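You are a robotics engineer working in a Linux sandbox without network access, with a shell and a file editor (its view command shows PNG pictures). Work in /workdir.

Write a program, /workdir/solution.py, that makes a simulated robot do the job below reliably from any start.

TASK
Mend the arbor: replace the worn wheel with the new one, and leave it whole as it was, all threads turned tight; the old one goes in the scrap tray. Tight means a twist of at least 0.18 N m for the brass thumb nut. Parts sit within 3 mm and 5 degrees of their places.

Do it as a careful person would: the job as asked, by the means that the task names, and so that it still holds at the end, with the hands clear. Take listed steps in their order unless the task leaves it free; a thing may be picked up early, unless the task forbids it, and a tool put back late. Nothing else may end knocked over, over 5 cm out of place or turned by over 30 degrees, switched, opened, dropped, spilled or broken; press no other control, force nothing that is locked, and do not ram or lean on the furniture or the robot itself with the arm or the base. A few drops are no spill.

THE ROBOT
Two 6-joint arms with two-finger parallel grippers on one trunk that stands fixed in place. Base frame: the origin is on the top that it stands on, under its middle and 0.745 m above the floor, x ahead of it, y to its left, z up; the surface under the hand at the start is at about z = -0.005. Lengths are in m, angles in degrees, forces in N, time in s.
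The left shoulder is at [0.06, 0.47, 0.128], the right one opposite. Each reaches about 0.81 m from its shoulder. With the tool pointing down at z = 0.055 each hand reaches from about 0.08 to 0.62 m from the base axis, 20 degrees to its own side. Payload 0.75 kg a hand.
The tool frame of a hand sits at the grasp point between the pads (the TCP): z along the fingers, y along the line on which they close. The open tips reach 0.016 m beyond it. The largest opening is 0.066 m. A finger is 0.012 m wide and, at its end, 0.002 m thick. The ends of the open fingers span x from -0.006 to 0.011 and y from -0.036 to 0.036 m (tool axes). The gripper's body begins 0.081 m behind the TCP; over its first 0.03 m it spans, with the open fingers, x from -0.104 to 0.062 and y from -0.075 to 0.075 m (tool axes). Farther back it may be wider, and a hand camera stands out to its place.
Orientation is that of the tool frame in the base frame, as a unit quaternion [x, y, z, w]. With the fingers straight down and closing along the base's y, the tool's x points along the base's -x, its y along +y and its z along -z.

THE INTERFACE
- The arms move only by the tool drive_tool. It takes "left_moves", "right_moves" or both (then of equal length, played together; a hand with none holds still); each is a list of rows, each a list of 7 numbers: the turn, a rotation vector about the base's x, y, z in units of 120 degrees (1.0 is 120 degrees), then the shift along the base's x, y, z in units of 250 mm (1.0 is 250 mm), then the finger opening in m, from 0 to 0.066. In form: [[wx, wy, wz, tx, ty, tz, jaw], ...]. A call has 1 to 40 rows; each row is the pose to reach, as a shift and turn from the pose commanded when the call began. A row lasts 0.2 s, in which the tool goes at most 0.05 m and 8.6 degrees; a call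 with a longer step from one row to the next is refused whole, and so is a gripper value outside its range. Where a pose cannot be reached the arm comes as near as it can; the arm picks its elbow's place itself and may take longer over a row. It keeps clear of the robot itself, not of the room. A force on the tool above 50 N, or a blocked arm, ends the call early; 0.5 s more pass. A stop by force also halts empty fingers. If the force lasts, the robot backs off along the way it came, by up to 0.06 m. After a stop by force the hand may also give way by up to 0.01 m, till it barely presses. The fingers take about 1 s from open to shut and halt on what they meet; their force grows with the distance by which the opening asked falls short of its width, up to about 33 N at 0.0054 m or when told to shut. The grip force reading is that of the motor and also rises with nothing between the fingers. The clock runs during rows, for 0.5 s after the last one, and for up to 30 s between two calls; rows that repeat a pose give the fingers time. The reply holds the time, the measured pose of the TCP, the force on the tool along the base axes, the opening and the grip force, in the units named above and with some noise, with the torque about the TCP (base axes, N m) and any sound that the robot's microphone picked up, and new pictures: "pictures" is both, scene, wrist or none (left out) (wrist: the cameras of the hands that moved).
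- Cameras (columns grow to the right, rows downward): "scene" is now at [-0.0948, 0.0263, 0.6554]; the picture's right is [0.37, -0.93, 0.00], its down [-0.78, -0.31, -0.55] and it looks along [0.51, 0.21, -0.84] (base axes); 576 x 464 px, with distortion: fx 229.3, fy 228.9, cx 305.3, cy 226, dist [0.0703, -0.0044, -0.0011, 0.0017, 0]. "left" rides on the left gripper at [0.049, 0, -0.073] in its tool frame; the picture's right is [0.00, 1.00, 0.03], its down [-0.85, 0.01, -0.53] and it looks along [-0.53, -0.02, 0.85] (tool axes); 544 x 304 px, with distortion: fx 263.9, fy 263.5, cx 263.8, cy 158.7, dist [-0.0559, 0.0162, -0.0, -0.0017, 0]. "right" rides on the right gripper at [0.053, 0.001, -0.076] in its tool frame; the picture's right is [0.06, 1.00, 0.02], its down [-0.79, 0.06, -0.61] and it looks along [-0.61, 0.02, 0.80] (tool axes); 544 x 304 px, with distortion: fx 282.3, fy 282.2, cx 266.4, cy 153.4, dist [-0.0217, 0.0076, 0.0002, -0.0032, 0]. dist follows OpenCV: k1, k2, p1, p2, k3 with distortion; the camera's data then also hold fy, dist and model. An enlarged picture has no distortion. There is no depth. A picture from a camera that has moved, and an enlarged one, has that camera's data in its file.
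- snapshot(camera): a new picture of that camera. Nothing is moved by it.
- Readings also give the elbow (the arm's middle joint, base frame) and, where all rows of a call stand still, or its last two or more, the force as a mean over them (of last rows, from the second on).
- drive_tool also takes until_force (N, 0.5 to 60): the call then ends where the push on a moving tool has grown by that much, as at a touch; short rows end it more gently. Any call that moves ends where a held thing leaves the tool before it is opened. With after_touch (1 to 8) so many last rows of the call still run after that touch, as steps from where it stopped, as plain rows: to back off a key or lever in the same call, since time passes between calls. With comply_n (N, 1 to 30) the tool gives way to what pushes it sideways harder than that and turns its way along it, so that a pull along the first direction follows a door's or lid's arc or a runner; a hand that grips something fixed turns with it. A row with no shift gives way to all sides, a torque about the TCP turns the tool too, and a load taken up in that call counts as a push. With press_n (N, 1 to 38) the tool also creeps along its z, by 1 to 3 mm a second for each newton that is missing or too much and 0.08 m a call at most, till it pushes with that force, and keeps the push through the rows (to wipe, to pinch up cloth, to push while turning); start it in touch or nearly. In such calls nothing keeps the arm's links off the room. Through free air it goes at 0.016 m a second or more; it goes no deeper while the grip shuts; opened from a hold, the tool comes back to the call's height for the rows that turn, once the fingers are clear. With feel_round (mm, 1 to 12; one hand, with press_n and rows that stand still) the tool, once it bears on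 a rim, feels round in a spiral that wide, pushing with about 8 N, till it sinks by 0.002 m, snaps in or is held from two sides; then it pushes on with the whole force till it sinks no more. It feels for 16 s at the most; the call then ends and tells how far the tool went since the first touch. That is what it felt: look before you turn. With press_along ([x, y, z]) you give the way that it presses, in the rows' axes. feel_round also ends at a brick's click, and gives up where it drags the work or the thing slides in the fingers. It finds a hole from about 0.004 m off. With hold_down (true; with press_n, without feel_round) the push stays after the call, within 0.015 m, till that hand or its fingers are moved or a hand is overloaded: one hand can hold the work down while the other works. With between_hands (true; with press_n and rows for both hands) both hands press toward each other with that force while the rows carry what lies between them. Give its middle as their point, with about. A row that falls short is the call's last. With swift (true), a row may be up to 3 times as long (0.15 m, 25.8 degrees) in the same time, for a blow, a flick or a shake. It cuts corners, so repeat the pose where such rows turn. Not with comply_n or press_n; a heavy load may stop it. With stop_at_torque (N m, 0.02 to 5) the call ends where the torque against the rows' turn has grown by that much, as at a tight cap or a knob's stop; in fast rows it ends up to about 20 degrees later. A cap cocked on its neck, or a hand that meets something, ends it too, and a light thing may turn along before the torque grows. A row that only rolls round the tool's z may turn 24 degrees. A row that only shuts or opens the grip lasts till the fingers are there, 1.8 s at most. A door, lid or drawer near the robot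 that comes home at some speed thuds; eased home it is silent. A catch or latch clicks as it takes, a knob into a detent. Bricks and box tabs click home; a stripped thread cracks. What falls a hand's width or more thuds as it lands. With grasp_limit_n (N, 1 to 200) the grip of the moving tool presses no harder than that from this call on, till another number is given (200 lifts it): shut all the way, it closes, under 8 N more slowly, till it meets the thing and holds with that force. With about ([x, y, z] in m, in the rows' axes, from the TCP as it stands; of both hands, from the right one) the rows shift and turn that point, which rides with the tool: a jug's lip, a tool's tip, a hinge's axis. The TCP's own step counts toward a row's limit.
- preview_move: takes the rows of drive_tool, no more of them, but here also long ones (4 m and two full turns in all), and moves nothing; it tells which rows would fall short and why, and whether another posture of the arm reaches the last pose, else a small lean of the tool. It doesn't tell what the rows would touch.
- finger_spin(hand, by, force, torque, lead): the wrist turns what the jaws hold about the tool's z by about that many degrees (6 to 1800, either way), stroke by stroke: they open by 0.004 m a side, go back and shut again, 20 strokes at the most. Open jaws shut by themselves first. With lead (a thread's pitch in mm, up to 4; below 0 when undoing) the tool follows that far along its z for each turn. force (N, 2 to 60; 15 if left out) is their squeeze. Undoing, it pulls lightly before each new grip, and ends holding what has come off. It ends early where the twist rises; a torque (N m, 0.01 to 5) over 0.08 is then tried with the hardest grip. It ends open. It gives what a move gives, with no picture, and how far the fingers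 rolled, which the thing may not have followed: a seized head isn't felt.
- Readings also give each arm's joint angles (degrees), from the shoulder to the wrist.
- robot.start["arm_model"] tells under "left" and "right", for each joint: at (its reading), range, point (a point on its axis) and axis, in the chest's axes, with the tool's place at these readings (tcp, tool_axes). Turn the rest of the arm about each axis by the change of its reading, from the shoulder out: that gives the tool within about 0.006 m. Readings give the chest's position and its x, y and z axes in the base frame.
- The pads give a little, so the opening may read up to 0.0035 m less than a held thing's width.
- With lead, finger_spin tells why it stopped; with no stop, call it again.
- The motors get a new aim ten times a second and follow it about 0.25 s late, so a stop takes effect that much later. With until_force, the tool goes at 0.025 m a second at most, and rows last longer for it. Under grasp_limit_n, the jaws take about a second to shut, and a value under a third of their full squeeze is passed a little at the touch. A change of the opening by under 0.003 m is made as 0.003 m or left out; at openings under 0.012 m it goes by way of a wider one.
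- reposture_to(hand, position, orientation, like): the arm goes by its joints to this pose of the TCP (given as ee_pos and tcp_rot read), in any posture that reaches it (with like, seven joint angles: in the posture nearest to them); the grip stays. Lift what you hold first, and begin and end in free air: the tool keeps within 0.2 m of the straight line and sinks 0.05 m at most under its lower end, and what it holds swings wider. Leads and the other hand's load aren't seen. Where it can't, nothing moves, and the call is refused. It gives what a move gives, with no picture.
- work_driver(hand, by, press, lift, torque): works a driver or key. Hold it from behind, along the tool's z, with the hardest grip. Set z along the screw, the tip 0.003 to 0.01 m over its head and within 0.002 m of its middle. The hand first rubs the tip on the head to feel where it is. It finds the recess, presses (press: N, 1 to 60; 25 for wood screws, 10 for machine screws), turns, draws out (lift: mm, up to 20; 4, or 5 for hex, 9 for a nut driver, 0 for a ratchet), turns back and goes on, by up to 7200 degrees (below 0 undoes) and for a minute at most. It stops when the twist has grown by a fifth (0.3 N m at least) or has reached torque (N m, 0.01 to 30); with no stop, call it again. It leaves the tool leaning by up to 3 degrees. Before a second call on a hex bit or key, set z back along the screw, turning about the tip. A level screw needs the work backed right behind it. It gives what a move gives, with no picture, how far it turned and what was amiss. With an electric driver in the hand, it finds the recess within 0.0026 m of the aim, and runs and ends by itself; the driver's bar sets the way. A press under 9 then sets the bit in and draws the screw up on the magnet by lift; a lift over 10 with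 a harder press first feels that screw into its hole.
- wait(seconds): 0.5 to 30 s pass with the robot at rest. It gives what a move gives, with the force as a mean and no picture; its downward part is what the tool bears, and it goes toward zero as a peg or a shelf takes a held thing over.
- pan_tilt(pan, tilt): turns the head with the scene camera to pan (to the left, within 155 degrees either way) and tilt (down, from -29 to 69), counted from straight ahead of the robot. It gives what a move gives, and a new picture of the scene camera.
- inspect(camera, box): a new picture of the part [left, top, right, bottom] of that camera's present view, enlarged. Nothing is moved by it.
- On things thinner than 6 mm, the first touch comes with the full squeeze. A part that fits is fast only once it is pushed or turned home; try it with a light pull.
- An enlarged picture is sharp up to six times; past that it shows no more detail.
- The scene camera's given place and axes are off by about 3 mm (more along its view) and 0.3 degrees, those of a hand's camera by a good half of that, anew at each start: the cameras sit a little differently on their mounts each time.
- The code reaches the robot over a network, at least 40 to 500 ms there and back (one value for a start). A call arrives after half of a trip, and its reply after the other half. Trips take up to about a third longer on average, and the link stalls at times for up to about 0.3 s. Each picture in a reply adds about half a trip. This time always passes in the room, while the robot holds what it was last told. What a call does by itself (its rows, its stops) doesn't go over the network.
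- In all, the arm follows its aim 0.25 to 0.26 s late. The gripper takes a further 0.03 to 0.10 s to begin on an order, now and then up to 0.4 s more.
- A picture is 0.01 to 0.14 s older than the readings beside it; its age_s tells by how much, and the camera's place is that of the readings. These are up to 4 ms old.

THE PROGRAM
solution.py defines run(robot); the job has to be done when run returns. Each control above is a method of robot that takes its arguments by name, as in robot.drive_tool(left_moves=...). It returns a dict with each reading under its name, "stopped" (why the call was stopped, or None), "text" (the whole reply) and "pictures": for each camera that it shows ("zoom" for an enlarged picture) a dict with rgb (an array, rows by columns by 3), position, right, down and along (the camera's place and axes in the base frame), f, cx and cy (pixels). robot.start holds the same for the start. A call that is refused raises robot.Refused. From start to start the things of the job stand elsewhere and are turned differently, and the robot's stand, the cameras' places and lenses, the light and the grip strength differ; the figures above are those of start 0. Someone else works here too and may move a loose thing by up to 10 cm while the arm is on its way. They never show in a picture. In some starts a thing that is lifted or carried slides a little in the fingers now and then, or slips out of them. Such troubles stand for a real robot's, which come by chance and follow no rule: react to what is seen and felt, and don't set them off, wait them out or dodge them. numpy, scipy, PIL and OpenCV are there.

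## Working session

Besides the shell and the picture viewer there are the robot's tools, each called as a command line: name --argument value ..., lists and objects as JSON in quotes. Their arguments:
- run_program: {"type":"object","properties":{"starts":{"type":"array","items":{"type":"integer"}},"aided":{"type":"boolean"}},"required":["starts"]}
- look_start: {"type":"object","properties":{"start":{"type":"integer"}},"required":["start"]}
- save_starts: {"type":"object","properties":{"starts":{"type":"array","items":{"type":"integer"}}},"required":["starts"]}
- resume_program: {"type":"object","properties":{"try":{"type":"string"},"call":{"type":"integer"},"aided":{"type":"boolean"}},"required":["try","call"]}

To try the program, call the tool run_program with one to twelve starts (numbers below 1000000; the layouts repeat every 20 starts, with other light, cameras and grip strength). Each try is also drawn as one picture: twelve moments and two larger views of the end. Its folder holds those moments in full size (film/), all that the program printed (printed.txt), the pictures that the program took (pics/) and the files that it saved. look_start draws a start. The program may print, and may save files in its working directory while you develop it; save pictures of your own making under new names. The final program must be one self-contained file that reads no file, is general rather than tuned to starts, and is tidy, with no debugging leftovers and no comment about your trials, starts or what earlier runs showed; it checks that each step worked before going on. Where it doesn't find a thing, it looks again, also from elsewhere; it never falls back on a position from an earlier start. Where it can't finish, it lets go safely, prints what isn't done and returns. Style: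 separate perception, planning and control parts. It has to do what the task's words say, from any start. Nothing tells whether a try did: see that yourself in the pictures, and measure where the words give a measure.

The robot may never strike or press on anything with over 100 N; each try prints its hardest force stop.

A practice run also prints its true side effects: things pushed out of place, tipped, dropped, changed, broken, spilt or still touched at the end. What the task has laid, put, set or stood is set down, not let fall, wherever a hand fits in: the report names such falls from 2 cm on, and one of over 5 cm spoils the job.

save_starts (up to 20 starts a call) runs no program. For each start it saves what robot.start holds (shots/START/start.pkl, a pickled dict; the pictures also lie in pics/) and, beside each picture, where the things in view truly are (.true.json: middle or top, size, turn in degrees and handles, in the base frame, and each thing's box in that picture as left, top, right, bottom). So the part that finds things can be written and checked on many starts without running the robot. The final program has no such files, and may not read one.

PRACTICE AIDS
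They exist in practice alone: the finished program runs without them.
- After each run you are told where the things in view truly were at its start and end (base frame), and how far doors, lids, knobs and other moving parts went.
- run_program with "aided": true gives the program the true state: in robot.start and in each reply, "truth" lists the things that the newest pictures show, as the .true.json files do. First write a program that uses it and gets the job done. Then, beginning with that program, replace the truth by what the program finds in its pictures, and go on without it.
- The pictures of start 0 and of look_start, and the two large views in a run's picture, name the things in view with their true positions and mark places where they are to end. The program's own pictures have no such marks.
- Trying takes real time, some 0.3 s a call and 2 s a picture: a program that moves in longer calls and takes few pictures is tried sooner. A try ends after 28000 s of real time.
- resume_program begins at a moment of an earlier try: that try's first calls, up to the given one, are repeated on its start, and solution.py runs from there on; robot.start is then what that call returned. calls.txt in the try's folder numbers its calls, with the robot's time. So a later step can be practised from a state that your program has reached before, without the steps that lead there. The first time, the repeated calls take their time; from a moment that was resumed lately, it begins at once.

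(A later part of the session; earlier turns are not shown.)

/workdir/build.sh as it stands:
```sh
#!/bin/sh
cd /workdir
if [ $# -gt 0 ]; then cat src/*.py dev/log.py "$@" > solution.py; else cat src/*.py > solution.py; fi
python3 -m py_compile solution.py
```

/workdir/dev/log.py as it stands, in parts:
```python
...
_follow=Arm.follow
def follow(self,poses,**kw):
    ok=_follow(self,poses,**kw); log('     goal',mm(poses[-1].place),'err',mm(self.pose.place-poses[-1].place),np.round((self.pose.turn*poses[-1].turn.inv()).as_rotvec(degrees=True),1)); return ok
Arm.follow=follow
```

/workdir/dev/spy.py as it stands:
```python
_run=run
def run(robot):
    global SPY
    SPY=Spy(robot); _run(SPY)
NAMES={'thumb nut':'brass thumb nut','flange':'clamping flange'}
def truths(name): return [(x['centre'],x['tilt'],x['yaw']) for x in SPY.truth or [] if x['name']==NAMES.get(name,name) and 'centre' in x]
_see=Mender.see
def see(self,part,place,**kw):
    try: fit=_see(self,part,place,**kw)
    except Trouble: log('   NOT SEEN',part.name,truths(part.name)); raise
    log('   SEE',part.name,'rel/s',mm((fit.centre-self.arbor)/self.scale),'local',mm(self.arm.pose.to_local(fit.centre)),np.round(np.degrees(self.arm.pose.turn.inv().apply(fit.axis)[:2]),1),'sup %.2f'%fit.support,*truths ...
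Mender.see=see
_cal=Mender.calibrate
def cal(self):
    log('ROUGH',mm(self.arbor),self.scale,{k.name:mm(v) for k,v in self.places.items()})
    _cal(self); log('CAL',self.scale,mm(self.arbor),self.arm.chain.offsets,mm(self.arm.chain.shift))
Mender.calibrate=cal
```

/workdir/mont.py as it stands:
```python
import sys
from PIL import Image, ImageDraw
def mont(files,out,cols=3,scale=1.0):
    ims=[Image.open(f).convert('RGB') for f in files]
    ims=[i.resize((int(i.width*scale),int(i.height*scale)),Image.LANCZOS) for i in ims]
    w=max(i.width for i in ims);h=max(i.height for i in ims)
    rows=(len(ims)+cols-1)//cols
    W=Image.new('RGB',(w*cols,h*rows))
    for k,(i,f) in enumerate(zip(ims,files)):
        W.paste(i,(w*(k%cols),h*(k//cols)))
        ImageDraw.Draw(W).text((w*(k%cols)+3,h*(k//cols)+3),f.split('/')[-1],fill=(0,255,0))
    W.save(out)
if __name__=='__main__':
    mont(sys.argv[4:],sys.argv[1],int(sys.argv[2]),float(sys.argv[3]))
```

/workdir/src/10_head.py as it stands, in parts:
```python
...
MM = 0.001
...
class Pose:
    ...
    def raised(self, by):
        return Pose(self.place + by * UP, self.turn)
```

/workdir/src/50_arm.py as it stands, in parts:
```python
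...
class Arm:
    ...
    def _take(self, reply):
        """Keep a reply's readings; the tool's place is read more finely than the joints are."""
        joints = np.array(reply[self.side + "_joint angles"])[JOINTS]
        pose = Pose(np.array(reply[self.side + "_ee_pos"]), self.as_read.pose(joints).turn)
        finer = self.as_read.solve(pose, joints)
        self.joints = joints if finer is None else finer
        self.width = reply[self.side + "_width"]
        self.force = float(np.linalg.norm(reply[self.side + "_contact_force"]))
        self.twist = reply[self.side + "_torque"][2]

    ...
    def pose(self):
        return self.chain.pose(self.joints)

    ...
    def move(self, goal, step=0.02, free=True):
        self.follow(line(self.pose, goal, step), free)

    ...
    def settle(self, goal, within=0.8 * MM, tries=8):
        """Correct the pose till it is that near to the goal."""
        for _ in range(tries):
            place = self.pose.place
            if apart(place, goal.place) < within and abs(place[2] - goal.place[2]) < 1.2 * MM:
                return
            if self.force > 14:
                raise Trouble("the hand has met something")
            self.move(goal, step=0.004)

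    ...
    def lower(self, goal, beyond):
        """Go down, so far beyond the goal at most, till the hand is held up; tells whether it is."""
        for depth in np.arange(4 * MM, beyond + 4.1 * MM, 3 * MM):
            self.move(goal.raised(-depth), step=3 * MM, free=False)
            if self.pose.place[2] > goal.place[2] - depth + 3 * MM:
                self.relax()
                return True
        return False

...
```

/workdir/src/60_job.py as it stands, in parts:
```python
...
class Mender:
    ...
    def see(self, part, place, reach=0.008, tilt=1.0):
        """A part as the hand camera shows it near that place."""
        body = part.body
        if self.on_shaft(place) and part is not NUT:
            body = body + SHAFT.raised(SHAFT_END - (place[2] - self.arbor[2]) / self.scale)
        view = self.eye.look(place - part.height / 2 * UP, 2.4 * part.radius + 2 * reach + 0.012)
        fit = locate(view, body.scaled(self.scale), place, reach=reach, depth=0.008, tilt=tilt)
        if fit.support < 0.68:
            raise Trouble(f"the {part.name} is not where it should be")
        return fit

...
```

run_program --starts '[1]' --aided true

```text
start 1: the program crashed; ended at 23 s after 19 calls; force stops 0; side effects: none; picture: runs/016_start1/film.png
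truly, at the start (base frame, m): new wheel middle [0.115, 0.278, 0.007], turned 16.0 degrees; felt wheel middle [0.244, 0.149, 0.08], turned -86.0 degrees; clamping flange middle [0.244, 0.149, 0.093], turned -86.0 degrees; brass thumb nut middle [0.244, 0.149, 0.109], turned -90.0 degrees; worn wheel middle [0.244, 0.149, 0.063], turned -86.0 degrees; scrap tray top [0.305, 0.254, 0.002], turned 86.0 degrees; gear shifter middle [0.32, -0.414, 0.006], turned -89.0 degrees; brass bell middle [0.427, -0.399, 0.019], turned -143.0 degrees; blue bar end middle [0.235, -0.329, 0.011], turned -110.0 degrees; lock ring middle [0.328, -0.315, 0.004], turned -45.0 degrees; scrap tray middle [0.305, 0.254, 0.011], turned -94.0 degrees; arbor leaflet middle [0.545, 0.285, 0.128], turned -84.0 degrees; brake lever middle [0.409, -0.199, 0.053], turned -52.0 degrees; lock ring middle [0.333, -0.188, 0.004], turned -97.0 degrees; handlebar leaflet middle [0.594, -0.245, 0.128], turned -86.0 degrees
truly, at the end (base frame, m): new wheel middle [0.115, 0.278, 0.007], turned 16.0 degrees; felt wheel middle [0.244, 0.149, 0.08], turned -86.0 degrees; clamping flange middle [0.244, 0.149, 0.093], turned -86.0 degrees; brass thumb nut middle [0.244, 0.149, 0.109], turned -90.0 degrees; worn wheel middle [0.244, 0.149, 0.063], turned -86.0 degrees; scrap tray top [0.305, 0.254, 0.002], turned 86.0 degrees; arbor shaft middle [0.244, 0.149, 0.06], turned -86.0 degrees; scrap tray middle [0.305, 0.254, 0.011], turned -94.0 degrees; rubber grip middle [0.313, -0.002, 0.048], turned -74.0 degrees; end plug middle [0.278, -0.079, 0.011], turned 86.0 degrees; gear shifter middle [0.32, -0.414, 0.006], turned -89.0 degrees; arbor leaflet middle [0.545, 0.285, 0.128], turned -84.0 degrees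; brass bell middle [0.427, -0.399, 0.019], turned -143.0 degrees; blue bar end middle [0.235, -0.329, 0.011], turned -110.0 degrees; lock ring middle [0.328, -0.315, 0.004], turned -45.0 degrees; lock ring middle [0.333, -0.188, 0.004], turned -97.0 degrees
find the things
calibrate the arm
undo the thumb nut
Traceback (most recent call last):
  File "solution.py", line 1143, in run
    SPY=Spy(robot); _run(SPY)
                    ~~~~^^^^^
  File "solution.py", line 1107, in run
    step()
    ~~~~^^
  File "solution.py", line 1061, in undo_nut
    self.arm.move(hand_at(self.places[NUT], self.arm.yaw, NUT.grip).raised(0.02))
    ~~~~~~~~~~~~~^^^^^^^^^^^^^^^^^^^^^^^^^^^^^^^^^^^^^^^^^^^^^^^^^^^^^^^^^^^^^^^^
  File "solution.py", line 727, in move
    self.follow(line(self.pose, goal, step), free)
    ~~~~~~~~~~~^^^^^^^^^^^^^^^^^^^^^^^^^^^^^^^^^^^
TypeError: follow() takes 2 positional arguments but 3 were given
```

```bash
cd /workdir && sed -i 's/def follow(self,poses,\*\*kw)/def follow(self,poses,free=True)/; s/_follow(self,poses,\*\*kw)/_follow(self,poses,free)/' dev/log.py && ./build.sh dev/spy.py; wc -l src/*; cut -c1-200 runs/016_start1/log.txt
```

```text
   77 src/10_head.py
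  227 src/20_vision.py
   39 src/30_parts.py
  193 src/35_survey.py
  122 src/40_plan.py
  196 src/50_arm.py
  253 src/60_job.py
 1107 total
[0] PRINT find the things
[1]   pan_tilt pan=15 tilt=58 t 1.2 [288.6 380.4 360.6] F [-1.3, 1.2, -1.9] M [0.03, -0.06, -0.03] w 0.0659 0.0 J6 21.3 
[2] fit 0 at [261.4 155.6  62.8] off [ 12.4   5.6 -25.2] tilt [0. 0.] sup 0.95
[4] fit 1 at [122.  281.4   7.3] off [ 8.  11.4 -5.1] tilt [-0. -0.] sup 1.00
[6] PRINT calibrate the arm
[6] ROUGH [248.4 150.6  84.6] 0.9631792072426105 {'new wheel': array([120.3, 279.4,  12.3])}
[7]   d 12 t 6.5 [188.7 150.9 194.5] F [0.4, 0.2, 2.4] M [0.07, 0.06, -0.05] w 0.0659 0.0 J6 67.7 
[7]      goal [188.4 150.  194.6] err [ 0.3  0.9 -0.1] [ 0.   0.6 -0.4]
[8] fit 2 at [ 1.1  1.8 -0.6] off [ 1.1  1.8 -0.6] tilt [ 0. -0.] sup 0.99
[9] fit 3 at [229.4 154.3  90. ] off [-19.    3.7   5.5] tilt [4.81 0.97] sup 0.99
[10]   d 9 t 9.6 [215.1 121.3 171.3] F [-3.0, 4.8, -2.2] M [0.01, -0.07, -0.06] w 0.0659 0.1 J6 115.4 
[10]      goal [223.4 120.2 167.6] err [ 1.2 -0.7 -3.7] [0.2 0.5 0. ]
[11] fit 4 at [250.2 151.6  85.8] off [ 1.4  0.5 -1.8] tilt [-0.22  0.27] sup 0.94
[12]   d 14 t 13.4 [172.  191.7 170.8] F [2.0, -4.6, 1.4] M [0.0, 0.01, 0.03] w 0.0659 0.0 J6 37.1 
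[12]      goal [178.4 192.  169.8] err [ 2.8 -2.1 -1.8] [-0.1 -0.2  1. ]
[13] fit 5 at [248.8 150.5  88. ] off [ 0.8 -2.1 -1.8] tilt [ 0.54 -0.33] sup 0.94
[14]   d 16 t 17.5 [263.5 195.  171.4] F [-4.2, 4.3, -2.4] M [-0.03, -0.08, 0.03] w 0.0659 0.1 J6 -68.7 
[14]      goal [273.  195.4 164.8] err [-1.1  0.1 -2.1] [-0.1 -0.3 -0.3]
[15] fit 6 at [247.2 151.7  83.7] off [-1.2 -0.2 -1.1] tilt [ 0.04 -0.48] sup 0.99
[16]   d 11 t 20.7 [224.7 177.8 166.7] F [3.2, -4.9, 0.8] M [0.04, -0.04, -0.06] w 0.0659 0.0 J6 -1.9 
[16]      goal [233.3 177.4 156.2] err [ 1.1 -0.3  3.2] [-0.3 -0.3 -0.4]
[17] fit 7 at [248.7 151.4  86.1] off [ 0.1 -0.2 -0. ] tilt [ 0.19 -0.17] sup 0.95
[17] CAL 0.9618449400839418 [248.5 151.6  86.1] [ 1.0835  0.2028  0.9014 -4.7095 -2.2088  1.0217] [-0.4 -2.8 -1.1]
[17] PRINT undo the thumb nut
[18]   d 1 t 22.4 [232.8 162.6 157.2] F [-2.1, 5.3, -2.0] M [0.08, -0.03, -0.06] w 0.0511 0.0 J6 -1.3 
[18]      goal [242.4 161.9 150.1] err [-0.4  0.  -0.5] [-0.1  0.   0.1]
[19] fit 8 at [248.2 151.9 115.4] off [-0.3  0.3  5.2] tilt [ 0.04 -0.02] sup 0.93
[19]    SEE thumb nut rel/s [-0.4  0.3 30.4] local [-11.7   0.2  34.3] [-0.1 -0.1] sup 0.93 ([0.244, 0.149, 0.109], 0, -90.0) ([0.244, 0.149, 0.06], 0, -86.0)
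```

run_program --starts '[1]' --aided true

```text
start 1: the program crashed; ended at 192 s after 143 calls; force stops 0; side effects: none; picture: runs/017_start1/film.png
truly, at the start (base frame, m): new wheel middle [0.115, 0.278, 0.007], turned 16.0 degrees; felt wheel middle [0.244, 0.149, 0.08], turned -86.0 degrees; clamping flange middle [0.244, 0.149, 0.093], turned -86.0 degrees; brass thumb nut middle [0.244, 0.149, 0.109], turned -90.0 degrees; worn wheel middle [0.244, 0.149, 0.063], turned -86.0 degrees; scrap tray top [0.305, 0.254, 0.002], turned 86.0 degrees; gear shifter middle [0.32, -0.414, 0.006], turned -89.0 degrees; brass bell middle [0.427, -0.399, 0.019], turned -143.0 degrees; blue bar end middle [0.235, -0.329, 0.011], turned -110.0 degrees; lock ring middle [0.328, -0.315, 0.004], turned -45.0 degrees; scrap tray middle [0.305, 0.254, 0.011], turned -94.0 degrees; arbor leaflet middle [0.545, 0.285, 0.128], turned -84.0 degrees; brake lever middle [0.409, -0.199, 0.053], turned -52.0 degrees; lock ring middle [0.333, -0.188, 0.004], turned -97.0 degrees; handlebar leaflet middle [0.594, -0.245, 0.128], turned -86.0 degrees
truly, at the end (base frame, m): new wheel middle [0.115, 0.278, 0.007], turned 16.0 degrees; clamping flange middle [0.167, 0.062, 0.003], turned -116.0 degrees; brass thumb nut middle [0.134, 0.174, 0.006], turned -17.0 degrees; worn wheel middle [0.244, 0.149, 0.063], turned -86.0 degrees; scrap tray top [0.305, 0.254, 0.002], turned 86.0 degrees; rubber grip middle [0.313, -0.002, 0.048], turned -74.0 degrees; end plug middle [0.278, -0.079, 0.011], turned 86.0 degrees; scrap tray middle [0.305, 0.254, 0.011], turned -94.0 degrees; lock ring middle [0.333, -0.188, 0.004], turned -97.0 degrees; gear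 shifter middle [0.32, -0.414, 0.006], turned -89.0 degrees; brass bell middle [0.427, -0.399, 0.019], turned -143.0 degrees; blue bar end middle [0.235, -0.329, 0.011], turned -110.0 degrees; lock ring middle [0.328, -0.315, 0.004], turned -45.0 degrees; brake lever middle [0.409, -0.199, 0.053], turned -52.0 degrees; arbor leaflet middle [0.545, 0.285, 0.128], turned -84.0 degrees; handlebar leaflet middle [0.594, -0.245, 0.128], turned -86.0 degrees
find the things
calibrate the arm
undo the thumb nut
take off the thumb nut
take off the flange
Traceback (most recent call last):
  File "solution.py", line 1143, in run
    SPY=Spy(robot); _run(SPY)
                    ~~~~^^^^^
  File "solution.py", line 1107, in run
    step()
    ~~~~^^
  File "solution.py", line 1016, in park
    self.set_down(part, spot, self.yaw_at(spot))
    ~~~~~~~~~~~~~^^^^^^^^^^^^^^^^^^^^^^^^^^^^^^^
  File "solution.py", line 1010, in set_down
    self.places[part] = self.see(part, self.places[part]).centre
                        ~~~~~~~~^^^^^^^^^^^^^^^^^^^^^^^^^
  File "solution.py", line 1148, in see
    try: fit=_see(self,part,place,**kw)
             ~~~~^^^^^^^^^^^^^^^^^^^^^^
  File "solution.py", line 937, in see
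    raise Trouble(f"the {part.name} is not where it should be")
<run_path>.Trouble: the flange is not where it should be
```

```bash
cd /workdir && sed -n '/PRINT take off the thumb/,$p' runs/017_start1/log.txt | cut -c1-190 | sed 's/ M \[[^]]*\]//'; python3 mont.py /tmp/m.png 3 1.0 $(ls runs/017_start1/fit*.jpg | tail -6)
```

```text
[100] PRINT take off the thumb nut
[101]   d 2 t 140.6 [239.7 152.2 169.2] F [-0.2, 0.1, -3.4] w 0.0503 0.1 J6 160.4 
[101]      goal [248.3 153.2 163.5] err [ 0.8 -1.8 -0.7] [-0.  -0.   0.5]
[102]   d 27 t 146.6 [234.2 162.1 173.8] F [3.2, -4.8, -0.1] w 0.0503 0.0 J6 -1.1 
[102]      goal [242.8 161.3 163.5] err [1.  0.1 3.9] [-0.2 -0.2  0.4]
[103] fit 16 at [248.3 152.1 124.4] off [-0.6  1.2  0.9] tilt [ 0.03 -0.04] sup 0.93
[103]    SEE thumb nut rel/s [ 0.   0.2 38.3] local [-10.1  -1.   43.1] [-0.3  0.1] sup 0.93 ([0.244, 0.149, 0.116], 0, -17.0) ([0.244, 0.15, 0.06], 0, -85.0)
[104]   d 5 t 148.5 [238.2 154.4 158.9] F [-3.6, 4.4, -1.4] w 0.0503 0.0 J6 -1.2 
[104]      goal [248.8 151.3 152.4] err [-1.3  2.5  0.1] [ 0.1  0.2 -0.2]
[105]   d 1 t 149.4 [239.7 151.3 158.2] F [-3.1, 3.4, -2.2] w 0.0503 0.1 J6 -1.2 
[105]      goal [248.8 151.3 152.4] err [ 0.1 -0.7 -0.6] [ 0.1  0.2 -0.2]
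[106]   d 6 t 151.2 [240.7 149.2 135.9] F [0.9, -1.5, 2.3] w 0.0503 0.1 J6 -1.2 
[106]      goal [248.8 151.3 128.4] err [ 0.6 -2.8  1.3] [-0.5 -0.3 -0.2]
[107]   d 1 t 152.0 [240.6 151.2 135.6] F [3.2, -4.3, 1.0] w 0.0503 0.0 J6 -0.9 
[107]      goal [248.8 151.3 128.4] err [ 0.6 -0.8  1. ] [ 0.1 -0.3  0.1]
[108]   d 2 grasp_limit_n=30 t 153.5 [240.2 151.6 135.1] F [3.2, -4.0, 1.5] w 0.0292 32.8 J6 -0.8 
[109]   d 4 t 154.9 [238.8 153.8 149.9] F [0.2, 0.3, -3.2] w 0.0292 33.1 J6 -0.7 
[109]      goal [249.  150.9 145.9] err [-1.1  2.2 -2.3] [0.3 0.2 0.1]
[110] fit 17 at [247.4 154.1 138.5] off [-0.   0.1 -1.1] tilt [ 0.59 -0.74] sup 0.89
[110]    SEE thumb nut rel/s [-0.9  2.2 53. ] local [1.1 0.  5.1] [-0.8  0.4] sup 0.89 ([0.243, 0.152, 0.131], 0, -16.0)
[112]   d 1 t 156.3 [238.9 153.9 159.9] F [-0.3, 0.3, -3.6] w 0.0292 32.4 J6 -0.7 
[112]      goal [248.  153.1 154.1] err [ 0.3  0.1 -0.4] [ 0. -0.  0.]
[113]   d 4 t 157.7 [129.5 173.3 163.4] F [2.3, -3.8, 0.7] w 0.0292 32.6 J6 13.8 
[113]      goal [138.5 173.1 154.1] err [ 1.7 -2.8  3. ] [-0.7 -0.3 -0.1]
[114]   d 6 t 159.5 [128.7 176.1  55.8] F [0.0, -1.6, 0.9] w 0.0292 33.1 J6 13.9 
[114]      goal [138.5 173.1  52.9] err [-1.6  0.8 -2.7] [0.4 0.4 0. ]
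[115] fit 18 at [136.4 174.8  44.7] off [-0.  -0.  -1.4] tilt [ 0.75 -0.86] sup 0.89
[115]    SEE thumb nut rel/s [-116.7   23.8  -44.8] local [ 1.  -0.   5.4] [-0.6  0.1] sup 0.89 ([0.132, 0.174, 0.037], 1, -17.0)
[116]   d 5 t 161.4 [131.1 175.3  28.7] F [0.1, -1.2, 1.1] w 0.0292 33.4 J6 14.0 
[116]      goal [138.5 173.2  25.3] err [-0.2 -0.  -1.9] [0.3 0.1 0. ]
[117]   d 3 t 162.7 [132.  175.6  24.4] F [-1.9, 6.2, 22.0] w 0.0292 33.1 J6 14.0 
[117]      goal [138.5 173.2  15.3] err [0.5 0.3 3.9] [0.1 0.  0.1]
[118]   d 1 t 163.5 [132.1 175.6  24.5] F [0.1, -0.8, 4.0] w 0.0292 32.8 J6 14.0 
[119]   d 2 t 164.7 [132.2 175.3  24.5] F [0.8, -0.4, -0.1] w 0.0422 0.1 J6 14.0 
[120]   d 6 t 166.6 [131.1 176.7  59.6] F [0.5, 0.4, -3.2] w 0.0422 0.0 J6 14.5 
[120]      goal [139.2 173.1  54.3] err [ 0.3  1.4 -0.3] [ 0.4 -0.1  0.4]
[121] fit 19 at [138.3 174.4  14.4] off [-0.3  0.1  0.5] tilt [-0.01 -0.01] sup 0.97
[121]    SEE thumb nut rel/s [-114.7   23.4  -76.4] local [ 0.3 -1.2 39.6] [0.4 0.3] sup 0.97 ([0.134, 0.174, 0.006], 0, -17.0)
[121] PRINT take off the flange
[122]   d 6 t 168.7 [127.7 180.8 157.4] F [0.0, 0.5, -3.6] w 0.054 0.0 J6 14.4 
[122]      goal [139.4 174.5 154.1] err [-0.9  3.5 -3.1] [ 0.1  0.1 -0. ]
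[123]   d 4 t 170.1 [232.4 164.1 162.5] F [-2.5, 3.8, -2.1] w 0.054 0.0 J6 -1.3 
[123]      goal [242.2 162.3 154.1] err [-0.3  1.3  2. ] [0.1 0.2 0.2]
[124]   d 1 t 171.0 [234.4 160.9 145.1] F [0.5, -0.1, 2.2] w 0.054 0.0 J6 -1.6 
[124]      goal [242.2 162.3 136.3] err [ 1.3 -1.9  2.5] [-0.5 -0.1 -0.1]
[125] fit 20 at [247.7 151.8  98. ] off [-0.6 -0.2  1.6] tilt [-0.05 -0.03] sup 0.76
[125]    SEE flange rel/s [-0.6 -0.2 10.7] local [-9.2 -0.6 40.9] [-0.5 -0.2] sup 0.76 ([0.244, 0.15, 0.093], 0, -85.0) ([0.244, 0.15, 0.06], 0, -85.0)
[126]   d 4 t 172.7 [239.5 151.1 136.3] F [-2.9, 4.4, -1.5] w 0.054 0.0 J6 -1.3 
[126]      goal [248.7 150.1 131. ] err [-0.4  0.4 -0.9] [ 0.1 -0.  -0.1]
[127]   d 6 t 174.5 [240.4 149.1 114.7] F [0.4, -0.9, 2.8] w 0.054 0.2 J6 -1.3 
[127]      goal [248.7 150.1 107. ] err [ 0.1 -1.6  1.7] [-0.1 -0.3 -0.2]
[128]   d 1 t 175.3 [240.9 149.4 112.5] F [0.3, -1.5, 1.9] w 0.054 0.0 J6 -1.5 
[128]      goal [248.7 150.1 107. ] err [ 0.5 -1.2 -0.6] [-0.2  0.2  0.2]
[129]   d 1 t 176.2 [241.  150.6 112.5] F [3.6, -4.9, -0.4] w 0.054 0.2 J6 -1.5 
[129]      goal [248.7 150.1 107. ] err [ 0.6  0.  -0.6] [0.  0.2 0.1]
[130]   d 2 grasp_limit_n=30 t 177.6 [240.2 151.5 112.7] F [3.6, -3.8, -0.1] w 0.0337 33.0 J6 -1.3 
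[131]   d 8 t 179.8 [238.  153.6 148.2] F [-0.3, 0.4, -4.3] w 0.0337 32.5 J6 -1.2 
[131]      goal [248.6 151.  143.3] err [-1.5  2.  -1.4] [ 0.3  0.2 -0. ]
[132] fit 21 at [246.7 153.2 132.1] off [ 0.7 -1.6 -0.8] tilt [-1.07  0.12] sup 0.84
[132]    SEE flange rel/s [-1.6  1.3 46.3] local [ 0.3 -0.2  9.8] [ 1.3 -0.9] sup 0.84 ([0.242, 0.151, 0.129], 0, -85.0) ([0.244, 0.15, 0.06], 0, -86.0)
[134]   d 1 t 181.2 [237.4 154.2 160.2] F [0.0, 0.6, -3.9] w 0.0337 33.0 J6 -1.2 
[134]      goal [247.1 153.  154.1] err [-0.4  0.6 -0.3] [-0.2 -0.   0. ]
[135]   d 6 t 183.1 [165.7  66.4 162.8] F [-1.6, 6.2, -3.4] w 0.0337 33.1 J6 -16.7 
[135]      goal [174.   61.  154.1] err [0.9 1.7 2.5] [ 0.1 -0.1  0.1]
[136]   d 6 t 185.0 [166.   61.2  56.4] F [1.0, -1.0, 2.0] w 0.0337 32.7 J6 -17.0 
[136]      goal [174.   61.   51.2] err [-0.6 -2.8 -0.6] [ 0.1  0.1 -0.5]
[137] fit 22 at [173.7  58.8  40.8] off [ 0.3 -1.5 -0.8] tilt [0.07 0.8 ] sup 0.83
[137]    SEE flange rel/s [-77.9 -97.2 -48.9] local [0.5 0.3 9.8] [0.9 0. ] sup 0.83 ([0.168, 0.058, 0.036], 0, -117.0)
[138]   d 5 t 186.9 [165.3  65.2  25.8] F [0.7, -1.1, 1.8] w 0.0337 33.4 J6 -16.6 
[138]      goal [173.7  62.5  22.9] err [-1.7 -0.1 -2.7] [ 0.3  0.1 -0.1]
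[139]   d 3 t 188.1 [165.   65.2  22.3] F [-2.8, 3.6, 17.9] w 0.0337 32.9 J6 -16.6 
[139]      goal [173.7  62.5  12.9] err [-2.1 -0.1  3.8] [ 0.2  0.2 -0. ]
[140]   d 1 t 188.9 [165.   65.2  22.4] F [-1.2, 1.1, 6.7] w 0.0337 32.6 J6 -16.6 
[141]   d 2 t 190.2 [165.1  65.   22.4] F [-0.3, 1.4, 2.0] w 0.0466 0.0 J6 -16.6 
[142]   d 6 t 192.0 [164.1  66.9  52.4] F [0.7, 0.8, -3.3] w 0.0466 0.0 J6 -16.5 
[142]      goal [171.7  62.2  51.8] err [-0.2  1.8 -5.3] [0.6 0.1 0. ]
[143] fit 23 at [171.5  62.9   7.5] off [-0.3  0.   0.4] tilt [ 0.   -0.03] sup 0.64
[143]    NOT SEEN flange [([0.167, 0.062, 0.003], 0, -116.0)]
```

View /tmp/m.png

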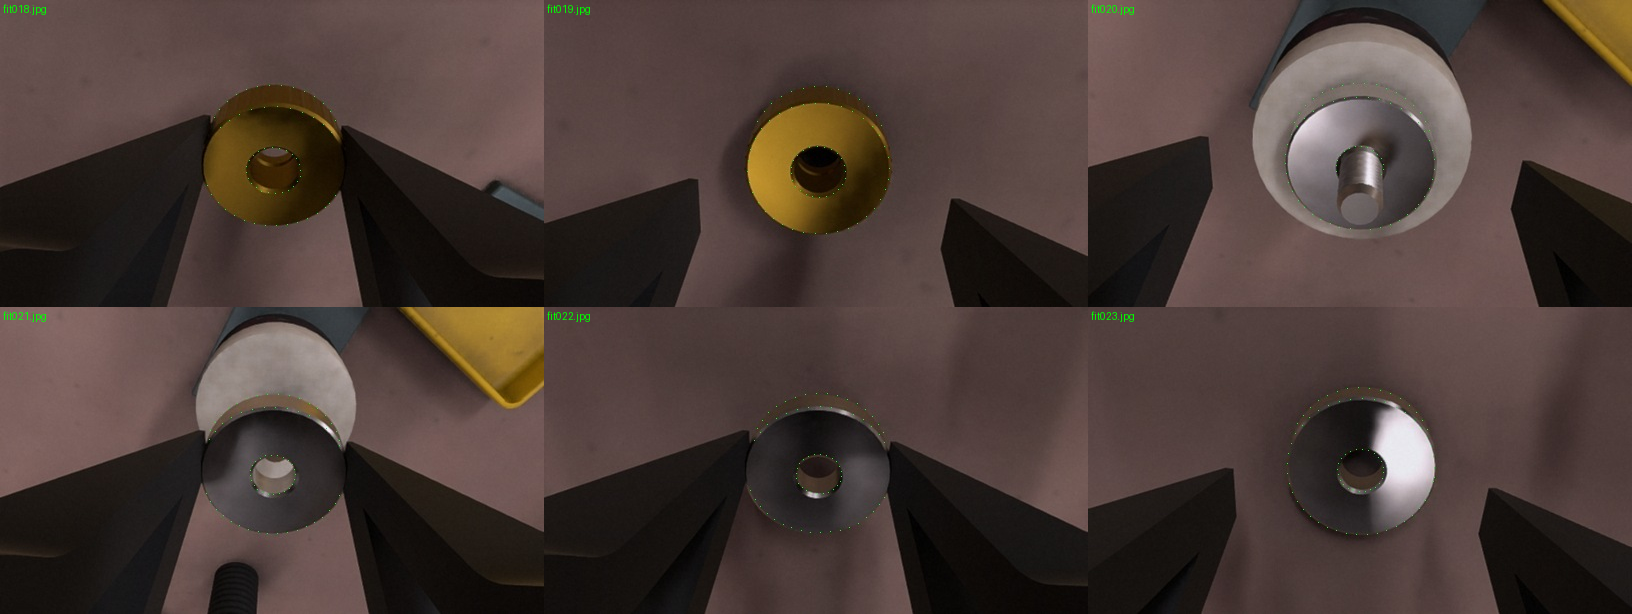

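```bash
cd /workdir && python3 - <<'E'
p='src/50_arm.py'; s=open(p).read()
s=s.replace('''        for depth in np.arange(4 * MM, beyond + 4.1 * MM, 3 * MM):
            self.move(goal.raised(-depth), step=3 * MM, free=False)
            if self.pose.place[2] > goal.place[2] - depth + 3 * MM:
''','''        unloaded = self.force[2]
        for depth in np.arange(-2 * MM, beyond + 4.1 * MM, 2 * MM):
            self.move(goal.raised(-depth), step=3 * MM, free=False)
            if self.pose.place[2] > goal.place[2] - depth + 3.5 * MM or self.force[2] > unloaded + 7:
''')
s=s.replace('self.force = float(np.linalg.norm(reply[self.side + "_contact_force"]))','self.force = np.array(reply[self.side + "_contact_force"])').replace("if self.force > 14:","if np.linalg.norm(self.force) > 16:")
open(p,'w').write(s)
p='src/60_job.py'; s=open(p).read()
s=s.replace("fit.support < 0.68","fit.support < 0.5")
open(p,'w').write(s)
E
./build.sh dev/spy.py
```

```text
(no output)
```

run_program --starts '[1,6]' --aided true

```text
start 1: the program ran to its end; ended at 648 s after 465 calls; force stops 0; side effects: none; picture: runs/018_start1/film.png
truly, at the start (base frame, m): new wheel middle [0.115, 0.278, 0.007], turned 16.0 degrees; felt wheel middle [0.244, 0.149, 0.08], turned -86.0 degrees; clamping flange middle [0.244, 0.149, 0.093], turned -86.0 degrees; brass thumb nut middle [0.244, 0.149, 0.109], turned -90.0 degrees; worn wheel middle [0.244, 0.149, 0.063], turned -86.0 degrees; scrap tray top [0.305, 0.254, 0.002], turned 86.0 degrees; gear shifter middle [0.32, -0.414, 0.006], turned -89.0 degrees; brass bell middle [0.427, -0.399, 0.019], turned -143.0 degrees; blue bar end middle [0.235, -0.329, 0.011], turned -110.0 degrees; lock ring middle [0.328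, -0.315, 0.004], turned -45.0 degrees; scrap tray middle [0.305, 0.254, 0.011], turned -94.0 degrees; arbor leaflet middle [0.545, 0.285, 0.128], turned -84.0 degrees; brake lever middle [0.409, -0.199, 0.053], turned -52.0 degrees; lock ring middle [0.333, -0.188, 0.004], turned -97.0 degrees; handlebar leaflet middle [0.594, -0.245, 0.128], turned -86.0 degrees
truly, at the end (base frame, m): new wheel middle [0.243, 0.149, 0.063], turned 3.0 degrees; felt wheel middle [0.244, 0.15, 0.08], turned -89.0 degrees; clamping flange middle [0.244, 0.15, 0.093], turned -87.0 degrees; brass thumb nut middle [0.244, 0.149, 0.106], turned -15.0 degrees; worn wheel middle [0.308, 0.253, 0.011], turned 14.0 degrees; scrap tray top [0.305, 0.254, 0.002], turned 86.0 degrees; gear shifter middle [0.32, -0.414, 0.006], turned -89.0 degrees; scrap tray middle [0.305, 0.254, 0.011], turned -94.0 degrees; arbor shaft middle [0.244, 0.149, 0.06], turned -87.0 degrees; brass bell middle [0.427, -0.399, 0.019], turned -143.0 degrees; blue bar end middle [0.235, -0.329, 0.011], turned -110.0 degrees; lock ring middle [0.328, -0.315, 0.004], turned -45.0 degrees; arbor leaflet middle [0.545, 0.285, 0.128], turned -84.0 degrees; brake lever middle [0.409, -0.199, 0.053], turned -52.0 degrees; lock ring middle [0.333, -0.188, 0.004], turned -97.0 degrees; handlebar leaflet middle [0.594, -0.245, 0.128], turned -86.0 degrees
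find the things
calibrate the arm
undo the thumb nut
take off the thumb nut
take off the flange
take off the felt wheel
put the worn wheel in the scrap tray
fit the new wheel
fit the felt wheel
fit the flange
fit the thumb nut
tighten the thumb nut
take the hand clear

start 6: the program ran to its end; ended at 973 s after 621 calls; force stops 0; side effects: none; picture: runs/018_start6/film.png
truly, at the start (base frame, m): new wheel middle [0.156, 0.152, 0.008], turned -115.0 degrees; felt wheel middle [0.235, 0.136, 0.088], turned -82.0 degrees; clamping flange middle [0.235, 0.136, 0.102], turned -82.0 degrees; brass thumb nut middle [0.235, 0.136, 0.116], turned -82.0 degrees; worn wheel middle [0.235, 0.136, 0.069], turned -82.0 degrees; scrap tray top [0.296, 0.287, 0.003], turned -109.0 degrees; arbor leaflet middle [0.485, 0.402, 0.13], turned -74.0 degrees; scrap tray middle [0.296, 0.287, 0.013], turned 71.0 degrees; gear shifter middle [0.354, -0.465, 0.005], turned -83.0 degrees; blue bar end middle [0.214, -0.356, 0.01], turned -65.0 degrees; brass bell middle [0.412, -0.36, 0.017], turned -112.0 degrees; lock ring middle [0.264, -0.328, 0.004], turned -67.0 degrees; lock ring middle [0.275, -0.263, 0.004], turned -37.0 degrees; brake lever middle [0.457, -0.25, 0.048], turned -39.0 degrees; handlebar leaflet middle [0.607, -0.238, 0.13], turned -82.0 degrees
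truly, at the end (base frame, m): new wheel middle [0.235, 0.136, 0.069], turned -132.0 degrees; felt wheel middle [0.235, 0.136, 0.088], turned -87.0 degrees; clamping flange middle [0.235, 0.136, 0.102], turned 24.0 degrees; brass thumb nut middle [0.235, 0.136, 0.116], turned 167.0 degrees; worn wheel middle [0.295, 0.29, 0.013], turned -175.0 degrees; scrap tray top [0.296, 0.287, 0.003], turned -109.0 degrees; gear shifter middle [0.354, -0.465, 0.005], turned -83.0 degrees; scrap tray middle [0.296, 0.287, 0.013], turned 71.0 degrees; arbor leaflet middle [0.485, 0.402, 0.13], turned -74.0 degrees; arbor shaft middle [0.235, 0.136, 0.066], turned -84.0 degrees; blue bar end middle [0.214, -0.356, 0.01], turned -65.0 degrees; brass bell middle [0.412, -0.36, 0.017], turned -112.0 degrees; lock ring middle [0.264, -0.328, 0.004], turned -67.0 degrees; lock ring middle [0.275, -0.263, 0.004], turned -37.0 degrees; brake lever middle [0.457, -0.25, 0.048], turned -39.0 degrees; handlebar leaflet middle [0.607, -0.238, 0.13], turned -82.0 degrees
find the things
calibrate the arm
undo the thumb nut
take off the thumb nut
take off the flange
take off the felt wheel
put the worn wheel in the scrap tray
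fit the new wheel
fit the felt wheel
fit the flange
fit the thumb nut
tighten the thumb nut
take the hand clear
```

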